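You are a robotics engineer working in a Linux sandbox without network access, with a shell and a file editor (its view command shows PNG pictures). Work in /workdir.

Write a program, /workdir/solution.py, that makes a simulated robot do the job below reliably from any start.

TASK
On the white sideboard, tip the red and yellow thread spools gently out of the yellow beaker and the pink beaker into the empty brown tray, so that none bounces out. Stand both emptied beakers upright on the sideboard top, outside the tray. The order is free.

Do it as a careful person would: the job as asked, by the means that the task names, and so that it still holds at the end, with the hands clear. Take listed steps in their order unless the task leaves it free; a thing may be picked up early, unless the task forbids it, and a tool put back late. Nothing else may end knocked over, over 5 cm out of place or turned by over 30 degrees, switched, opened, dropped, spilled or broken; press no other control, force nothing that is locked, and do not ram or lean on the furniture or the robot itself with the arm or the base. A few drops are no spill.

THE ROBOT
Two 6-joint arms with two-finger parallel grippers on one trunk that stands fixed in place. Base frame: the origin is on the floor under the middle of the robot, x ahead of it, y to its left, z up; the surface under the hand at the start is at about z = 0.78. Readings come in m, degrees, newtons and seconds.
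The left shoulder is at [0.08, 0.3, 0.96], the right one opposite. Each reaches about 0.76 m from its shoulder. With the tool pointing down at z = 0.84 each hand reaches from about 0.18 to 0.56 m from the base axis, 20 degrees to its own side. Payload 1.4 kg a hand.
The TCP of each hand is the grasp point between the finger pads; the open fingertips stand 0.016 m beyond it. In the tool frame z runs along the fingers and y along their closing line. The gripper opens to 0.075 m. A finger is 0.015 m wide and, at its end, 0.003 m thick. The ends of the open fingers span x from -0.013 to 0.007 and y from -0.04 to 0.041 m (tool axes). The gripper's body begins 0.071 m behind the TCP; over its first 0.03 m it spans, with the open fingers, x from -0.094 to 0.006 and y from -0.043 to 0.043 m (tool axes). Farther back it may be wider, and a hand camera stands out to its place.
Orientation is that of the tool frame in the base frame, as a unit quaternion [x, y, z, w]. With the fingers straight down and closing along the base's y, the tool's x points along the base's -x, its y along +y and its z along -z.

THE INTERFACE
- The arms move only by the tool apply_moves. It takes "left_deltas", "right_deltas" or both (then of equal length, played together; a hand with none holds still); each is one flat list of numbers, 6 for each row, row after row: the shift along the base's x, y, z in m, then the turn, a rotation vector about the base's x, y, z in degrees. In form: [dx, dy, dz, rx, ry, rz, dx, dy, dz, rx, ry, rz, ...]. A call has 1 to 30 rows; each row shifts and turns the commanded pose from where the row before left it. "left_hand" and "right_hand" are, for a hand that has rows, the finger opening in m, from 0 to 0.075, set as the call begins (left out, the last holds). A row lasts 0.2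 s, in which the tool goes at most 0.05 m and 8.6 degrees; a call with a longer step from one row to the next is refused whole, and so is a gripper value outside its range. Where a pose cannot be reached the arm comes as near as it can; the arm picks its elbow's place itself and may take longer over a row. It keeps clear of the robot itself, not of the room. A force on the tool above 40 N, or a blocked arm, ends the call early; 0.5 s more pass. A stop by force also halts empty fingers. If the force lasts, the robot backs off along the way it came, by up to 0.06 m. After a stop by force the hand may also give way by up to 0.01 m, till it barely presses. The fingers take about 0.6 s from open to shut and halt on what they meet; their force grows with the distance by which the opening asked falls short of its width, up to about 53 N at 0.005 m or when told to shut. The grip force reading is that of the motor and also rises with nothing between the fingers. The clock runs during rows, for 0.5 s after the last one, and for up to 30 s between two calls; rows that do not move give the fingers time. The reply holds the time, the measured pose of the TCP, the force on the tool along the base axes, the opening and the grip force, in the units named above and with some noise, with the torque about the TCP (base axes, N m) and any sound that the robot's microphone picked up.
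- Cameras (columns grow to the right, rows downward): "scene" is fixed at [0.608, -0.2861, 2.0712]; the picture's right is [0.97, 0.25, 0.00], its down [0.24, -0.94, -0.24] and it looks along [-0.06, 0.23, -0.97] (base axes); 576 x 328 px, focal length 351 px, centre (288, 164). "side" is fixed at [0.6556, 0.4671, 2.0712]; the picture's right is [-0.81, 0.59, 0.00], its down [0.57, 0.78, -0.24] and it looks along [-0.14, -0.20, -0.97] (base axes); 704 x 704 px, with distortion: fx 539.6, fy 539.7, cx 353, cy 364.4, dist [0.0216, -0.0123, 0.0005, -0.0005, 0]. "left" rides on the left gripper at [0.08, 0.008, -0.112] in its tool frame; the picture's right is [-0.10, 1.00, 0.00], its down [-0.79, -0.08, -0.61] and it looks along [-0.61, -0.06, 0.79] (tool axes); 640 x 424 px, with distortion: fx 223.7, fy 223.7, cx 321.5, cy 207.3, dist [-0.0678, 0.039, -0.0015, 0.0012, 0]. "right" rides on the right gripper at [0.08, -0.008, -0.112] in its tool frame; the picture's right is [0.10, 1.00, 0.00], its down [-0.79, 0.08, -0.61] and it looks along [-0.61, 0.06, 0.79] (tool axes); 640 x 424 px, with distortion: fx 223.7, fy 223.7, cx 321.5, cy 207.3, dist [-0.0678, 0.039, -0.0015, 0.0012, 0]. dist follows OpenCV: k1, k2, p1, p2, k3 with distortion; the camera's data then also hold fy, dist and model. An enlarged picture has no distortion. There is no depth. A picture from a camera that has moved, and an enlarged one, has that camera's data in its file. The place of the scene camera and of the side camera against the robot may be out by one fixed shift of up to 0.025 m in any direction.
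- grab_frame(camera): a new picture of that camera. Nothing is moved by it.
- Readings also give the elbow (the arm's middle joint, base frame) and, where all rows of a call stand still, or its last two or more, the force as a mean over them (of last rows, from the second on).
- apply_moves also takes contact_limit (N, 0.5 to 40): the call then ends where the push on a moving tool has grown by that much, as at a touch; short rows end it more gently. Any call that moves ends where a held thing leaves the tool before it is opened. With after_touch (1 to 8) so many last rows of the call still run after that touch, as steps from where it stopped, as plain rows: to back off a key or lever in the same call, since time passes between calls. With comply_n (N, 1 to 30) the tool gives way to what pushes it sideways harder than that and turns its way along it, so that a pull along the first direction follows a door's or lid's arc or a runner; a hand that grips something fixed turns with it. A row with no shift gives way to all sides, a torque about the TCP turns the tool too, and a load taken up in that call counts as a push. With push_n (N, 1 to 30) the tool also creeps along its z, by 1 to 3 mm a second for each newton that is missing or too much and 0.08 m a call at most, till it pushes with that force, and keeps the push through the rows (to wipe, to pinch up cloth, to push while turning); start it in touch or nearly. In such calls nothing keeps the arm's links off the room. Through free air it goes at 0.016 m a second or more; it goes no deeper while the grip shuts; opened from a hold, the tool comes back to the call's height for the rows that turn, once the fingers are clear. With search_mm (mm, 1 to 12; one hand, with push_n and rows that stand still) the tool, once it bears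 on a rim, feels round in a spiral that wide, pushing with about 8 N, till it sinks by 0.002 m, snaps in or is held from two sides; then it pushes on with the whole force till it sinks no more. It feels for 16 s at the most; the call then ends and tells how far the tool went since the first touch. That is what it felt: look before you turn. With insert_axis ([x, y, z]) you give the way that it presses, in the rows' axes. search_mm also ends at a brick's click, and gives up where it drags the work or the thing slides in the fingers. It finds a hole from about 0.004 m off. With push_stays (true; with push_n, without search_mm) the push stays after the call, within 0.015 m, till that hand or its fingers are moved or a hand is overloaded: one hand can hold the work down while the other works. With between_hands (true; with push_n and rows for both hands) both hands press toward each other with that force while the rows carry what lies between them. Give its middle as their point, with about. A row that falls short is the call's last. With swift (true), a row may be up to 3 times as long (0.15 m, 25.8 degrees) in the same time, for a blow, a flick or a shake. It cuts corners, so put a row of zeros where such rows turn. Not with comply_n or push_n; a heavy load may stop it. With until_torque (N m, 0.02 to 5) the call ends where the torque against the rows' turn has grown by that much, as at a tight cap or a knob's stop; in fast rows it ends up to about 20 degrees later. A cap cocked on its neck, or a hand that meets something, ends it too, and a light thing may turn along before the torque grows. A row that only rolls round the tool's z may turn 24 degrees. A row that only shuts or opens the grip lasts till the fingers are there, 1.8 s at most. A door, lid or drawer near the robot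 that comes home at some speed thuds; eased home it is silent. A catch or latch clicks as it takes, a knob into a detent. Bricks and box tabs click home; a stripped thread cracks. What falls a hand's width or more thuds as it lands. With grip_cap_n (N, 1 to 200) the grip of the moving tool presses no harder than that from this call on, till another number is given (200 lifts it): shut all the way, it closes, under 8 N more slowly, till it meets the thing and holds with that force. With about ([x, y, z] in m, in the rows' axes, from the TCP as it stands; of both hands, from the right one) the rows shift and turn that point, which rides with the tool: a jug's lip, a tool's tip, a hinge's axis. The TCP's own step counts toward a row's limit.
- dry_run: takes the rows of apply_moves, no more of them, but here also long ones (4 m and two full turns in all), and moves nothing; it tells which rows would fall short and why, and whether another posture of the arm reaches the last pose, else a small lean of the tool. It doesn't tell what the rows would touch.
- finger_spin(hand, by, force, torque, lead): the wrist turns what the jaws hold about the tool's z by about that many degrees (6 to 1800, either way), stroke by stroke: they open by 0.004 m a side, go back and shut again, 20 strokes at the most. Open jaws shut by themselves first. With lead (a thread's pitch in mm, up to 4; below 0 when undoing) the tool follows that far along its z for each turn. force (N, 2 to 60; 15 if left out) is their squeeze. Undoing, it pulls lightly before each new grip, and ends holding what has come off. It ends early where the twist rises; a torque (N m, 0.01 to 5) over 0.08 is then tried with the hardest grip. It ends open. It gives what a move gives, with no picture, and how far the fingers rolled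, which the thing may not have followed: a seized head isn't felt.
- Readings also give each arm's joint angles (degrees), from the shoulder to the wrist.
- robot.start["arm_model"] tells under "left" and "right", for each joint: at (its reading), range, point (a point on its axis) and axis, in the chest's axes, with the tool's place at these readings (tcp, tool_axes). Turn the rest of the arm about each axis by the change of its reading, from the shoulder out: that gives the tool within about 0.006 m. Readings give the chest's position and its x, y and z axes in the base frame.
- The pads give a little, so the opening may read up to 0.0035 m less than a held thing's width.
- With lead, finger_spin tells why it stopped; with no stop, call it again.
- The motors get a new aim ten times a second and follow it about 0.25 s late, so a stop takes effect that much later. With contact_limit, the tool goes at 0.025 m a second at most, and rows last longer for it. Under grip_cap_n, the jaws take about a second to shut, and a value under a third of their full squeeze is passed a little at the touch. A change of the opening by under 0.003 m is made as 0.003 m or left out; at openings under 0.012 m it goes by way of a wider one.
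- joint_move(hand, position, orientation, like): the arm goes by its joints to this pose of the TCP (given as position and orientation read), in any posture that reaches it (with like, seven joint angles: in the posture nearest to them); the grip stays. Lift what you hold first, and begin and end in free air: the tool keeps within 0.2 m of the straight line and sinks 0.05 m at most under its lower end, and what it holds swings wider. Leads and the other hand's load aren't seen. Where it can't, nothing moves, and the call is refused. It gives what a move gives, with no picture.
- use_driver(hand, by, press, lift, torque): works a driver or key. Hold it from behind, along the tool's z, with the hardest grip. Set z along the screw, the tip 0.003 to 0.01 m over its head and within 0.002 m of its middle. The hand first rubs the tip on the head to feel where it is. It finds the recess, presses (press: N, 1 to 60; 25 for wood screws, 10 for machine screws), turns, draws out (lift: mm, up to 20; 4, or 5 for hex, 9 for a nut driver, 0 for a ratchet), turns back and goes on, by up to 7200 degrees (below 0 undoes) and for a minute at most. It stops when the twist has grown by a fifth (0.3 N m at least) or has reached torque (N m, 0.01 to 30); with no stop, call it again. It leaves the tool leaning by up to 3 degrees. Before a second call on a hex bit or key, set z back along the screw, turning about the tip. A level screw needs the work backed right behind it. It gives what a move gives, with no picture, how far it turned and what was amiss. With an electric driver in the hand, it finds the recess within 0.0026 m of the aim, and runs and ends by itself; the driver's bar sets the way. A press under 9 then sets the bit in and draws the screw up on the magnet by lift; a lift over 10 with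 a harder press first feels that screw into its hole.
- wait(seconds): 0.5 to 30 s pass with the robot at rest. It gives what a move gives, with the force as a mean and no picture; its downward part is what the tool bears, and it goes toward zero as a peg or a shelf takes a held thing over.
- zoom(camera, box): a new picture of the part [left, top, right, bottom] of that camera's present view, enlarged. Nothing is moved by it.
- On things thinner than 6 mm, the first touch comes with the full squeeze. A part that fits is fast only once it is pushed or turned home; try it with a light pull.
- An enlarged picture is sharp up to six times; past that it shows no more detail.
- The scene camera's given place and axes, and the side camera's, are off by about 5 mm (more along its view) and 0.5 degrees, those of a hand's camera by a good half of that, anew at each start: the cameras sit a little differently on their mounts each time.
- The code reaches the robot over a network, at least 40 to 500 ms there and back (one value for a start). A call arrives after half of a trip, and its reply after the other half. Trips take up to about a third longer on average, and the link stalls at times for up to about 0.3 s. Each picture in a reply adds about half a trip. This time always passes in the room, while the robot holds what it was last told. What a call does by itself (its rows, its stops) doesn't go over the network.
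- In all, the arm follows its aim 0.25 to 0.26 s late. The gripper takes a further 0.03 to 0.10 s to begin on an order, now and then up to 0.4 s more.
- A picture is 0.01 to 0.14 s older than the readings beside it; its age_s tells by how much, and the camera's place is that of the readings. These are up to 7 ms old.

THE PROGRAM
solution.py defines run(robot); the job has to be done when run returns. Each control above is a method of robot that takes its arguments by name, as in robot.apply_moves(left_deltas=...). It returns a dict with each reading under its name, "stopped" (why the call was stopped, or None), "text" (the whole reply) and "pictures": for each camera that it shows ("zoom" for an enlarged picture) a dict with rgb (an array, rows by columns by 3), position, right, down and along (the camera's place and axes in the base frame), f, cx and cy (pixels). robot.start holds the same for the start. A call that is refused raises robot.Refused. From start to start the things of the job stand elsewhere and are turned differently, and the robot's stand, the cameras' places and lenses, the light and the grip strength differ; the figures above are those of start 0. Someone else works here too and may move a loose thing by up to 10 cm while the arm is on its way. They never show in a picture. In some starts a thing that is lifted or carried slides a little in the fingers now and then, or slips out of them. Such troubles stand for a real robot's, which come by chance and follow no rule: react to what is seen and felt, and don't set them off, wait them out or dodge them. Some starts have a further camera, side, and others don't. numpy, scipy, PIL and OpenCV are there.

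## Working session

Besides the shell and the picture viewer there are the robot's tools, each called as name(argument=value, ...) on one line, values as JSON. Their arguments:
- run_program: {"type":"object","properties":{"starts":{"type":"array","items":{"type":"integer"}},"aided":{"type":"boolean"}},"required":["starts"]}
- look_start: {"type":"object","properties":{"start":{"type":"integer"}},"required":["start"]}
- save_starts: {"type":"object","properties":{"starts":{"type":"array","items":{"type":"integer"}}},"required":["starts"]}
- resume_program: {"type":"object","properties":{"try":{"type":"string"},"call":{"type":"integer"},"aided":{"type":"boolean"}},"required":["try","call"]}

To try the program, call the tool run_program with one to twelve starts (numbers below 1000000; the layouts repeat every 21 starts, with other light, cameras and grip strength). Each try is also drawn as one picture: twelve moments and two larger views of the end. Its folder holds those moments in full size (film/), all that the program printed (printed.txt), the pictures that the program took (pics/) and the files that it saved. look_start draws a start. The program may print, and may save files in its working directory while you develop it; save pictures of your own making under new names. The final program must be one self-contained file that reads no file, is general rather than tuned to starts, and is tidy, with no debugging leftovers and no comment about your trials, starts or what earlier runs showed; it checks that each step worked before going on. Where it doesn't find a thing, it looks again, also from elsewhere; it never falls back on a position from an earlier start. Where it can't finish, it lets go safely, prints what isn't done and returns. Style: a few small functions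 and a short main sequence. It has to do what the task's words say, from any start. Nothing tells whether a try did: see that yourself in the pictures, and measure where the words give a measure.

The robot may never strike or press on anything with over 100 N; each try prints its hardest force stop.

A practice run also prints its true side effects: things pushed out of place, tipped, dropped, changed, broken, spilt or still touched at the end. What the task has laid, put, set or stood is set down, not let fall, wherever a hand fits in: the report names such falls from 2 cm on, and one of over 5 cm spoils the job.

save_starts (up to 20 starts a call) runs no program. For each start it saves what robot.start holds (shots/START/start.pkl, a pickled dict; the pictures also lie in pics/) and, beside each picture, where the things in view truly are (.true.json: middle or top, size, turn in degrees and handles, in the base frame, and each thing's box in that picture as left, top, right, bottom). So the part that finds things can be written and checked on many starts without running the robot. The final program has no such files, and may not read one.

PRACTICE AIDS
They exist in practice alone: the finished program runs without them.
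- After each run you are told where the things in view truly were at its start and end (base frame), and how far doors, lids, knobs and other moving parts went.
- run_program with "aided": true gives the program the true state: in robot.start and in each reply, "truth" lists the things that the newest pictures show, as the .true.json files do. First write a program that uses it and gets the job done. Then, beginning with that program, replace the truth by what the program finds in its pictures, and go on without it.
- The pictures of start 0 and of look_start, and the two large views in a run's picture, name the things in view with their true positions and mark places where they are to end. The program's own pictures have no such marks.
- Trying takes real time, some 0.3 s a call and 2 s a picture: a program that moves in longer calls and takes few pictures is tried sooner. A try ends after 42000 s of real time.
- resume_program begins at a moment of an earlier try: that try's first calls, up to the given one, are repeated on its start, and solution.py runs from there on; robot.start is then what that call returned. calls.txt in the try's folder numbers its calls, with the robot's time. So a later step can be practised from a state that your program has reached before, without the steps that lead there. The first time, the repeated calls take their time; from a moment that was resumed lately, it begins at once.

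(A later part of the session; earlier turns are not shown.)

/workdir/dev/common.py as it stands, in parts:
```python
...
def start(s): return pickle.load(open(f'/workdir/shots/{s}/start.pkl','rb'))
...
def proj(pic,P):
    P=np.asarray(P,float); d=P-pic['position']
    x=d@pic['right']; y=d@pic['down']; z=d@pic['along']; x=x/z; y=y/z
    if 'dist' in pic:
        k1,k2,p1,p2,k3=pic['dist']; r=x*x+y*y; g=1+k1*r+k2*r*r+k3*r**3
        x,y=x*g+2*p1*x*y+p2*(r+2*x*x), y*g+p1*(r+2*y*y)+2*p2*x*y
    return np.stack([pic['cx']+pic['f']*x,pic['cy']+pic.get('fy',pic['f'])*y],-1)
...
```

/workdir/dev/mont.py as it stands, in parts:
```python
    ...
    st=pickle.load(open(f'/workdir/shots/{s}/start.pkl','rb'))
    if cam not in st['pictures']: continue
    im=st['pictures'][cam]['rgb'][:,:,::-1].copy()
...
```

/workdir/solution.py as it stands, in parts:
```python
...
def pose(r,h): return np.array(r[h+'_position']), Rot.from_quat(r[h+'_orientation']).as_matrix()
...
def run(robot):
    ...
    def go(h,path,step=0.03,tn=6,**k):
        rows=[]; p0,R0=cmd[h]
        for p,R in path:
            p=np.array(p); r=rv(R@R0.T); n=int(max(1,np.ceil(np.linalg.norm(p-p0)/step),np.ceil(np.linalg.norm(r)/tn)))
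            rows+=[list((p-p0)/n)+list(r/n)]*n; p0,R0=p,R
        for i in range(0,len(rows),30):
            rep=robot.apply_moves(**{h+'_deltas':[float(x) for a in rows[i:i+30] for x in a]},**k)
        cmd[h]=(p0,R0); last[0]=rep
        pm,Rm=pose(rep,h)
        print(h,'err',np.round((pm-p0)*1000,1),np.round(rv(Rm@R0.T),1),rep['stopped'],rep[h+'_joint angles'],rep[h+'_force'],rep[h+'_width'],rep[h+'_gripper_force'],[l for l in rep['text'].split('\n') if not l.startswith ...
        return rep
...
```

View /workdir/dev/t.png

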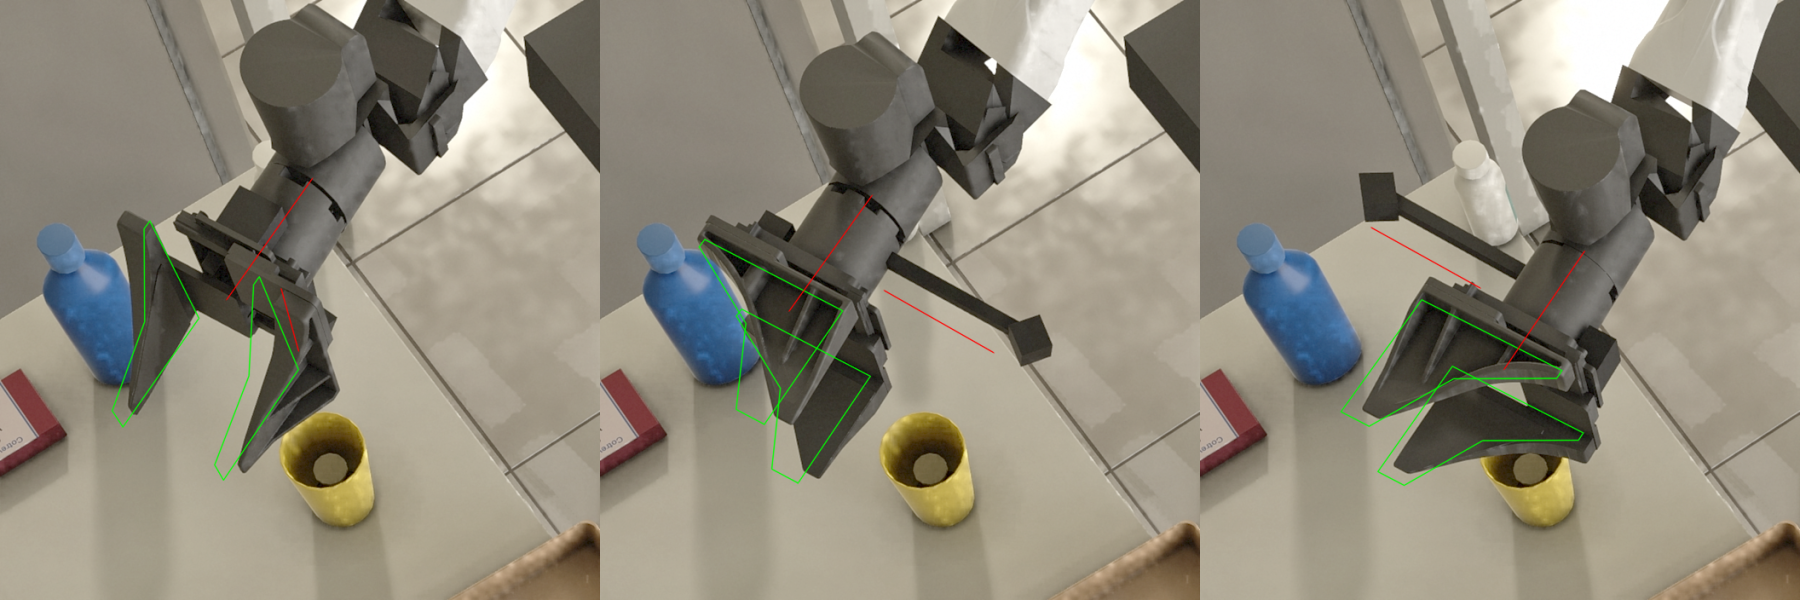

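```bash
cd /workdir && cat > dev/motion.py <<'E'
import cv2
import numpy as np
from scipy import ndimage
from scipy.spatial.transform import Rotation

UP = np.array([0.0, 0.0, 1.0])
TOP = 0.78
BEAKER_HEIGHT, FOOT_RADIUS, RIM_RADIUS = 0.085, 0.025, 0.033
TRAY_SIZE, TRAY_HEIGHT, TRAY_FLOOR = np.array([0.30, 0.20]), 0.04, 0.004
GRASP_HEIGHT, GRASP_PITCH = 0.06, 26.0
OPEN = 0.075
LEVEL = np.array([[0.0, 0, 1], [0, 1, 0], [-1, 0, 0]])
CELL = 0.004
GRID = np.stack(np.meshgrid(np.arange(0.2, 0.95, CELL), np.arange(-0.6, 0.6, CELL), indexing="ij"), -1)

class Trouble(Exception):
    pass

def unit(v):
    return v / np.linalg.norm(v, axis=-1, keepdims=True)

def euler(order, *angles):
    angles = np.stack(np.broadcast_arrays(*angles), -1)
    turns = Rotation.from_euler(order, angles.reshape(-1, len(order)), degrees=True)
    return turns.as_matrix().reshape(angles.shape[:-1] + (3, 3))

def heading_of(v):
    return np.degrees(np.arctan2(v[..., 1], v[..., 0]))

def ring(radius, height, count):
    a = np.linspace(0, 2 * np.pi, count, endpoint=False)
    return np.stack([radius * np.cos(a), radius * np.sin(a), np.full(count, height)], 1)

HAND = np.vstack(
    [[(x, side * y, z) for side in (-1, 1) for x, y, z in (
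        (0.007, 0.04, 0.016), (-0.013, 0.04, 0.016), (0.006, 0.05, -0.025), (0.006, 0.06, -0.065),
        (-0.045, 0.045, -0.04), (-0.07, 0.05, -0.058), (-0.094, 0.055, -0.066), (-0.094, 0.033, -0.066),
        (-0.085, 0.015, -0.085), (0.102, 0.018, -0.118), (0.088, 0.018, -0.136), (0.05, 0.008, -0.12))],
     ring(0.033, -0.13, 6) + [-0.044, 0, 0], ring(0.07, -0.17, 8) + [-0.044, 0, 0]])

class Arm:
    def __init__(self, robot, side):
        self.robot, self.side = robot, side
        self.outward = 1 if side == "left" else -1
        model = robot.start["arm_model"][side]
        used = np.any(model["axis"], axis=1)
        point = np.array(model["point"])[used] + robot.start["chest position"]
        tcp = np.array(model["tcp"]) + robot.start["chest position"]
        tool = Rotation.from_matrix(np.transpose(model["tool_axes"])).as_matrix()
        wrist = point[5] + tool[:, 2] * ((point[4] - point[5]) @ tool[:, 2])
        self.base = np.r_[point[0, :2], point[1, 2]]
        self.links = np.linalg.norm(np.diff([self.base, *point[1:4], wrist], axis=0), axis=1)
        self.wrist_to_tcp = tool.T @ (tcp - wrist)
        now = self.angles(tcp, tool)
        link = euler("ZY", now[0], now[1:4].sum())
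        axes = np.array([UP, link[:, 1], link[:, 1], link[:, 1], link[:, 2], tool[:, 2]])
        sign = np.sign((np.array(model["axis"])[used] * axes).sum(1))
        span = np.array(model["range"])[used] - np.array(model["at"])[used, None]
        self.limits = np.sort(now[:, None] + sign[:, None] * span, axis=1)
        self.read(robot.start)
        self.command = self.pose

    def angles(self, position, turn):
        """Inverse kinematics for one pose or an array of poses; NaN beyond the arm's reach."""
        offset, upper, fore, hand = self.links
        wrist = position - turn @ self.wrist_to_tcp - self.base
        swing = heading_of(wrist)
        m = euler("Z", -swing) @ turn @ LEVEL.T
        pitch = np.arctan2(-m[..., 2, 0], m[..., 0, 0]) 
        pitch = (pitch + np.pi / 2) % (2 * np.pi) - np.pi / 2
        yaw = np.arcsin(np.clip(m[..., 1, 0], -1, 1))
        roll = np.arctan2(-m[..., 1, 2], m[..., 1, 1])
        ahead = np.hypot(wrist[..., 0], wrist[..., 1]) - offset - hand * np.cos(pitch)
        below = -wrist[..., 2] - hand * np.sin(pitch)
        cosine = (ahead ** 2 + below ** 2 - upper ** 2 - fore ** 2) / (2 * upper * fore)
        elbow = np.arccos(np.where(np.abs(cosine) < 1, cosine, np.nan))
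        shoulder = np.arctan2(below, ahead) - np.arctan2(fore * np.sin(elbow), upper + fore * np.cos(elbow))
        return np.stack([swing, *np.degrees([shoulder, elbow, pitch - shoulder - elbow, yaw, roll])], -1)

    def pose_at(self, angles):
        """Forward kinematics: the TCP's position and turn."""
        pitches = np.cumsum([0, *angles[1:4]])
        wrist = self.base + self.links @ euler("ZY", angles[0], pitches)[:, :, 0]
        turn = euler("Z", angles[0]) @ euler("YZX", pitches[-1], *angles[4:]) @ LEVEL
        return wrist + turn @ self.wrist_to_tcp, turn

    def slack(self, position, turn):
        """Degrees left to the nearest joint limit; negative where the pose can't be reached."""
        angles = self.angles(position, turn)
        room = np.minimum(angles - self.limits[:, 0], self.limits[:, 1] - angles)
        return np.nan_to_num(room.min(-1), nan=-90)

    def read(self, reply):
        self.reply = reply
        self.pose = (np.array(reply[self.side + "_position"]),
                     Rotation.from_quat(reply[self.side + "_orientation"]).as_matrix())
        self.width = reply[self.side + "_width"]

    def follow(self, poses, step=0.025, turn_step=6.0, rest=2, **options):
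        """Runs straight through the poses, then rests for some rows."""
        rows, (position, turn) = [], self.command
        for next_position, next_turn in poses:
            shift = next_position - position
            spin = Rotation.from_matrix(next_turn @ turn.T).as_rotvec(degrees=True)
            count = int(max(np.linalg.norm(shift) / step, np.linalg.norm(spin) / turn_step)) + 1
            rows += [np.r_[shift, spin] / count] * count
            position, turn = next_position, next_turn
        rows += [np.zeros(6)] * rest
        for first in range(0, len(rows), 30):
            deltas = {self.side + "_deltas": np.ravel(rows[first:first + 30]).tolist()}
            reply = self.robot.apply_moves(**deltas, **options)
            self.read(reply)
            if reply["stopped"]:
                self.command = self.pose
                raise Trouble(f"the {self.side} arm was stopped: {reply['stopped']}")
        self.command = position, turn

    def sweep(self, start, end):
        """Poses along the even turn of all joints from one pose to another."""
        first, last = self.angles(*start), self.angles(*end)
        count = int(np.abs(last - first).max() / 5) + 2
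        return [self.pose_at(angles) for angles in np.linspace(first, last, count)[1:]]
E
cat > dev/exp2.py <<'E'
import pickle
def cells(xy):
    i = np.round((xy - GRID[0, 0]) / CELL).astype(int)
    return np.clip(i[..., 0], 0, GRID.shape[0] - 1), np.clip(i[..., 1], 0, GRID.shape[1] - 1)
def inside(c, yaw, size):
    loc = (GRID - c[:2]) @ euler("Z", yaw)[:2, :2]
    return (np.array(size) / 2 - np.abs(loc)).min(-1)
def plan_pour(arm, foot, frame, heights, room):
    tilts = np.array([88., 98, 106, 114, 124])
    lips = GRID[::3, ::3][room[::3, ::3] > 0.01]
    head, roll = [a.ravel() for a in np.meshgrid(np.arange(0, 360, 10.), [-30., -15, 0, 15, 30])]
    tipped = euler("ZY", head[:, None], tilts)
    turn = tipped @ euler("Z", roll)[:, None] @ frame.T
    lip = turn @ foot + tipped @ [RIM_RADIUS, 0, BEAKER_HEIGHT]
    rough = np.c_[lips, np.full(len(lips), TOP + 0.03)][:, None] - lip[:, 3]
    i, j = np.nonzero(arm.slack(rough, turn[:, 3]) > 0)
    cup = np.vstack([ring(r, h, 12) for r, h in np.linspace([FOOT_RADIUS, 0], [RIM_RADIUS, BEAKER_HEIGHT], 4)])
    pts = np.vstack([HAND, foot + cup @ frame.T])
    off = (pts @ np.swapaxes(turn, -1, -2) - lip[:, :, None])[j]
    z = (heights[cells(lips[i, None, None] + off[..., :2])] - off[..., 2]).max(-1) + 0.014
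    z[:, 0] = np.maximum(z[:, 0] + 0.01, TOP + 0.065)
    pos = np.concatenate([np.broadcast_to(lips[i, None], z.shape + (2,)), z[..., None]], -1) - lip[j]
    slack = arm.slack(pos, turn[j]).min(1)
    way = euler("Z", head)[j, :2, 0]
    land = np.min([room[cells(lips[i] + s * way)] for s in (0.01, 0.035, 0.06)], 0)
    cost = z[:, 3] - TOP + 0.3 * (z[:, 2] - TOP) + 1.5 * np.maximum(0.045 - land, 0) + 0.002 * np.maximum(10 - slack, 0) + 1e-4 * np.abs(roll[j]) + (slack < 2)
    b = np.argmin(cost)
    print('plan lip', lips[i[b]].round(3), 'head', head[j[b]], 'roll', roll[j[b]], 'z', (z[b] - TOP).round(3), 'land', land[b].round(3), 'slack', slack[b].round(), 'cost', cost[b].round(3))
    return list(zip(pos[b], turn[j[b]]))
def pix(pic, P):
    d = P - pic['position']; return np.stack([pic['cx'] + pic['f'] * (d @ pic['right']) / (d @ pic['along']), pic['cy'] + pic['f'] * (d @ pic['down']) / (d @ pic['along'])], -1)
def run(robot):
    log = []; st = robot.start
    arms = [Arm(robot, s) for s in ('left', 'right')]
    def things(r): return r['truth']['things'] if isinstance(r['truth'], dict) else r['truth']
    def shot(cam, tag, P=None, arm=None):
        pic = st['pictures'][cam]; H, W = pic['rgb'].shape[:2]
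        box = [0, 0, W, H]
        if P is not None:
            uv = pix(pic, P); box = np.clip(np.r_[uv.min(0), uv.max(0)], 0, [W, H, W, H]).round().astype(int).tolist()
        r = robot.zoom(camera=cam, box=box)
        log.append(dict(tag=tag, cam=cam, pic=r['pictures']['zoom'], truth=things(r), pose=arm.pose if arm else None, width=arm.width if arm else None))
        return things(r)
    def park(a, lift):
        up = (a.command[0] + lift * UP, a.command[1])
        t = euler("ZY", 80 * a.outward, 55)
        a.follow([up] + a.sweep(up, (a.base + euler("Z", 80 * a.outward) @ [0.27, 0, 0.04], t @ LEVEL)), step=0.045, turn_step=8, rest=0)
    def box(c, dx, dy): return np.array([[c[0] + i * dx, c[1] + j * dy, z] for i in (-1, 1) for j in (-1, 1) for z in (TOP, TOP + 0.08)])
    for a in arms: park(a, 0.08)
    th = shot('scene', 'area', box([0.55, 0], 0.22, 0.45))
    th2 = shot('side', 'area', box([0.55, 0], 0.22, 0.45))
    try:
      for a in arms:
        tray = [t for t in th if 'tray' in t['name']][0]
        shot('scene', 'tray', box(tray['centre'], 0.18, 0.18))
        bs = sorted([np.array(t['centre']) for t in th if 'beaker' in t['name']], key=lambda c: -c[1] * a.outward)
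        shot('scene', 'beaker', box(bs[0], 0.06, 0.06))
        d = inside(np.array(tray['centre']), tray['yaw'], TRAY_SIZE)
        heights = np.where(d > -0.003, np.where(d < 0.01, TOP + 0.04, TOP + 0.004), TOP)
        for t in th + th2:
            if 'sticky' in t['name'] or 'spool' in t['name']:
                if inside(np.array(tray['centre']), tray['yaw'], TRAY_SIZE)[cells(np.array(t['centre'][:2]))] > 0:
                    m = inside(np.array(t['centre']), t['yaw'], np.maximum(t['size'][:2], 0.05)) > 0
                    heights[m] = np.maximum(heights[m], TOP + 0.03)
        room = ndimage.distance_transform_edt((d > 0) & (heights < TOP + 0.01)) * CELL
        heights[np.linalg.norm(GRID - bs[1][:2], axis=-1) < 0.04] = TOP + 0.09
        heights = ndimage.grey_dilation(heights, size=(7, 7))
        foot = np.r_[bs[0][:2], TOP]
        def aimed(back, up, pitch):
            az = heading_of(foot - a.base)
            return foot + euler("Z", az) @ [-back, 0, GRASP_HEIGHT + up], euler("ZY", az, pitch) @ LEVEL
        def settle(p, R):
            a.follow([(p, R)], rest=4); e0 = a.pose[0] - p
            a.follow([(a.command[0] - e0, R)], rest=4)
            print('  settle', (e0 * 1000).round(1), ((a.pose[0] - p) * 1000).round(1))
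        hi = aimed(0.1, 0.13, 60)
        a.follow(a.sweep(a.command, hi), step=0.045, turn_step=8); shot(a.side, 'high', arm=a)
        a.follow([aimed(0.09, 0.06, 40)]); th = shot(a.side, 'look', arm=a)
        b = min([np.array(t['centre']) for t in th if 'beaker' in t['name']], key=lambda c: np.linalg.norm(c - bs[0]))
        if np.linalg.norm(b - bs[0]) > 0.003: print('MOVED', b - bs[0])
        foot = np.r_[b[:2], TOP]
        settle(*aimed(0.06, 0.025, GRASP_PITCH)); shot(a.side, 'pre', arm=a)
        settle(*aimed(0, 0, GRASP_PITCH)); th = shot(a.side, 'at', arm=a)
        a.follow([], rest=6, grip_cap_n=15, **{a.side + '_hand': 0.0})
        th = shot(a.side, 'gripped', arm=a); print('width', a.width, a.reply[a.side + '_gripper_force'])
        b = min([np.array(t['centre']) for t in th if 'beaker' in t['name']], key=lambda c: np.linalg.norm(c - bs[0]))
        p, R = a.pose; ft = R.T @ (np.r_[b[:2], TOP] - p); frame = R.T @ euler("Z", heading_of(R[:, 2]))
        g = a.command
        def report(tag, th):
            p, R = a.pose; c = p + R @ (ft + frame[:, 2] * 0.043)
            t = min([t for t in th if 'beaker' in t['name']], key=lambda t: np.linalg.norm(c - t['centre']))
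            print(tag, 'true-read', ((t['centre'] - c) * 1000).round(), 'tilt', t['tilt'], np.degrees(np.arccos((R @ frame)[2, 2])).round(), 'lag', ((p - a.command[0]) * 1000).round(), 'w', a.width, [(s['centre'], s['tilt']) for s in th if 'spool' in s['name'] and np.linalg.norm(c - s['centre']) < 0.15])
        lifted = (g[0] + 0.08 * UP, g[1])
        a.follow([lifted], step=0.015); report('lifted', shot(a.side, 'lifted', arm=a))
        poses = plan_pour(a, ft, frame, heights, room)
        path = a.sweep(lifted, poses[0]); n = int(len(path) * 0.6)
        a.follow(path[:n]); report('mid', shot(a.side, 'mid', arm=a))
        a.follow(path[n:]); report('entry', shot(a.side, 'entry', arm=a))
        a.follow(poses[1:3], step=0.008, turn_step=2); report('T106', shot(a.side, 'T106', arm=a))
        a.follow(poses[3:], step=0.008, turn_step=1, rest=4); report('T124', shot(a.side, 'T124', arm=a))
        a.follow([(poses[-1][0] + 0.03 * UP, poses[-1][1]), poses[0]] + a.sweep(poses[0], lifted))
        settle(g[0] + 0.008 * UP, g[1]); report('above', shot(a.side, 'above', arm=a))
        a.follow([(a.command[0] - 0.01 * UP, g[1])], step=0.004)
        a.follow([], rest=4, **{a.side + '_hand': OPEN})
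        a.follow([aimed(0.07, 0.035, GRASP_PITCH + 5)], step=0.015); shot(a.side, 'stood', arm=a)
        a.follow([hi]); shot(a.side, 'high2', arm=a)
        park(a, 0)
        th = shot('scene', 'area', box([0.55, 0], 0.22, 0.45))
      shot('scene', 'tray', box(tray['centre'], 0.18, 0.18)); shot('side', 'tray', box(tray['centre'], 0.18, 0.18))
    except Trouble as e:
        print('TROUBLE', e, a.reply['text'][-300:]); shot(a.side, 'trouble', arm=a); print([(t['name'], t['centre'], t['tilt']) for t in shot('side', 'trouble', box([0.55, 0], 0.22, 0.45)) if 'beaker' in t['name'] or 'spool' in t['name']])
    pickle.dump(log, open('log.pkl', 'wb'))
E
cat dev/motion.py dev/exp2.py > solution.py
cd dev && cat > a.py <<'E'
from common import *
import sys; sys.path.insert(0,'/workdir'); import solution as S, time
class R: pass
for s in (0,2):
  r=R(); r.start=start(s)
  for side in ('left','right'):
    a=S.Arm(r,side); q=a.angles(*a.pose); print(a.links.round(3),a.wrist_to_tcp.round(3),q.round(1),a.limits.round().tolist(), (a.pose_at(q)[0]-a.pose[0]).round(4), np.abs(a.pose_at(q)[1]-a.pose[1]).max())
    print(a.slack(a.base + S.euler("Z", 80 * a.outward) @ [0.27, 0, 0.04], S.euler("ZY", 80 * a.outward, 55) @ S.LEVEL), a.slack(a.pose[0]+0.08*S.UP,a.pose[1]))
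E
python3 a.py
```

```text
[0.02  0.264 0.252 0.074] [0.044 0.    0.166] [ -0.2 -63.3  79.5  73.7  -0.5   0.4] [[-173.0, 148.0], [-178.0, 28.0], [-12.0, 161.0], [-74.0, 102.0], [-88.0, 88.0], [-118.0, 118.0]] [-0.  0.  0.] 3.694961003830599e-16
42.411996519567275 10.72727262584533
[0.02  0.264 0.252 0.074] [ 0.044 -0.     0.166] [  0.3 -63.3  79.6  73.5   0.3  -0.2] [[-148.0, 173.0], [-178.0, 28.0], [-12.0, 161.0], [-74.0, 102.0], [-88.0, 88.0], [-118.0, 118.0]] [0. 0. 0.] 6.661338147750939e-16
42.41243484361042 11.004797917400552
[0.02  0.264 0.252 0.074] [0.044 0.    0.166] [ -0.2 -63.3  79.5  73.7   0.5   0.2] [[-173.0, 148.0], [-178.0, 28.0], [-12.0, 161.0], [-74.0, 102.0], [-88.0, 88.0], [-118.0, 118.0]] [0. 0. 0.] 4.440892098500626e-16
42.4200348543207 10.77247677400726
[0.02  0.264 0.252 0.074] [ 0.044 -0.     0.166] [-40.4 -62.4  78.1  73.9  -0.8 -40.2] [[-148.0, 173.0], [-178.0, 28.0], [-12.0, 161.0], [-74.0, 102.0], [-88.0, 88.0], [-118.0, 118.0]] [-0.  0.  0.] 8.881784197001252e-16
42.40607504824795 10.547035319011087
```

```bash
cd /workdir && sed -i 's|^        self.read(robot.start)|        self.limits[2, 0] = max(self.limits[2, 0], 10.0)\n        self.read(robot.start)|' dev/motion.py && cat dev/motion.py dev/exp2.py > solution.py
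```

```text
(no output)
```

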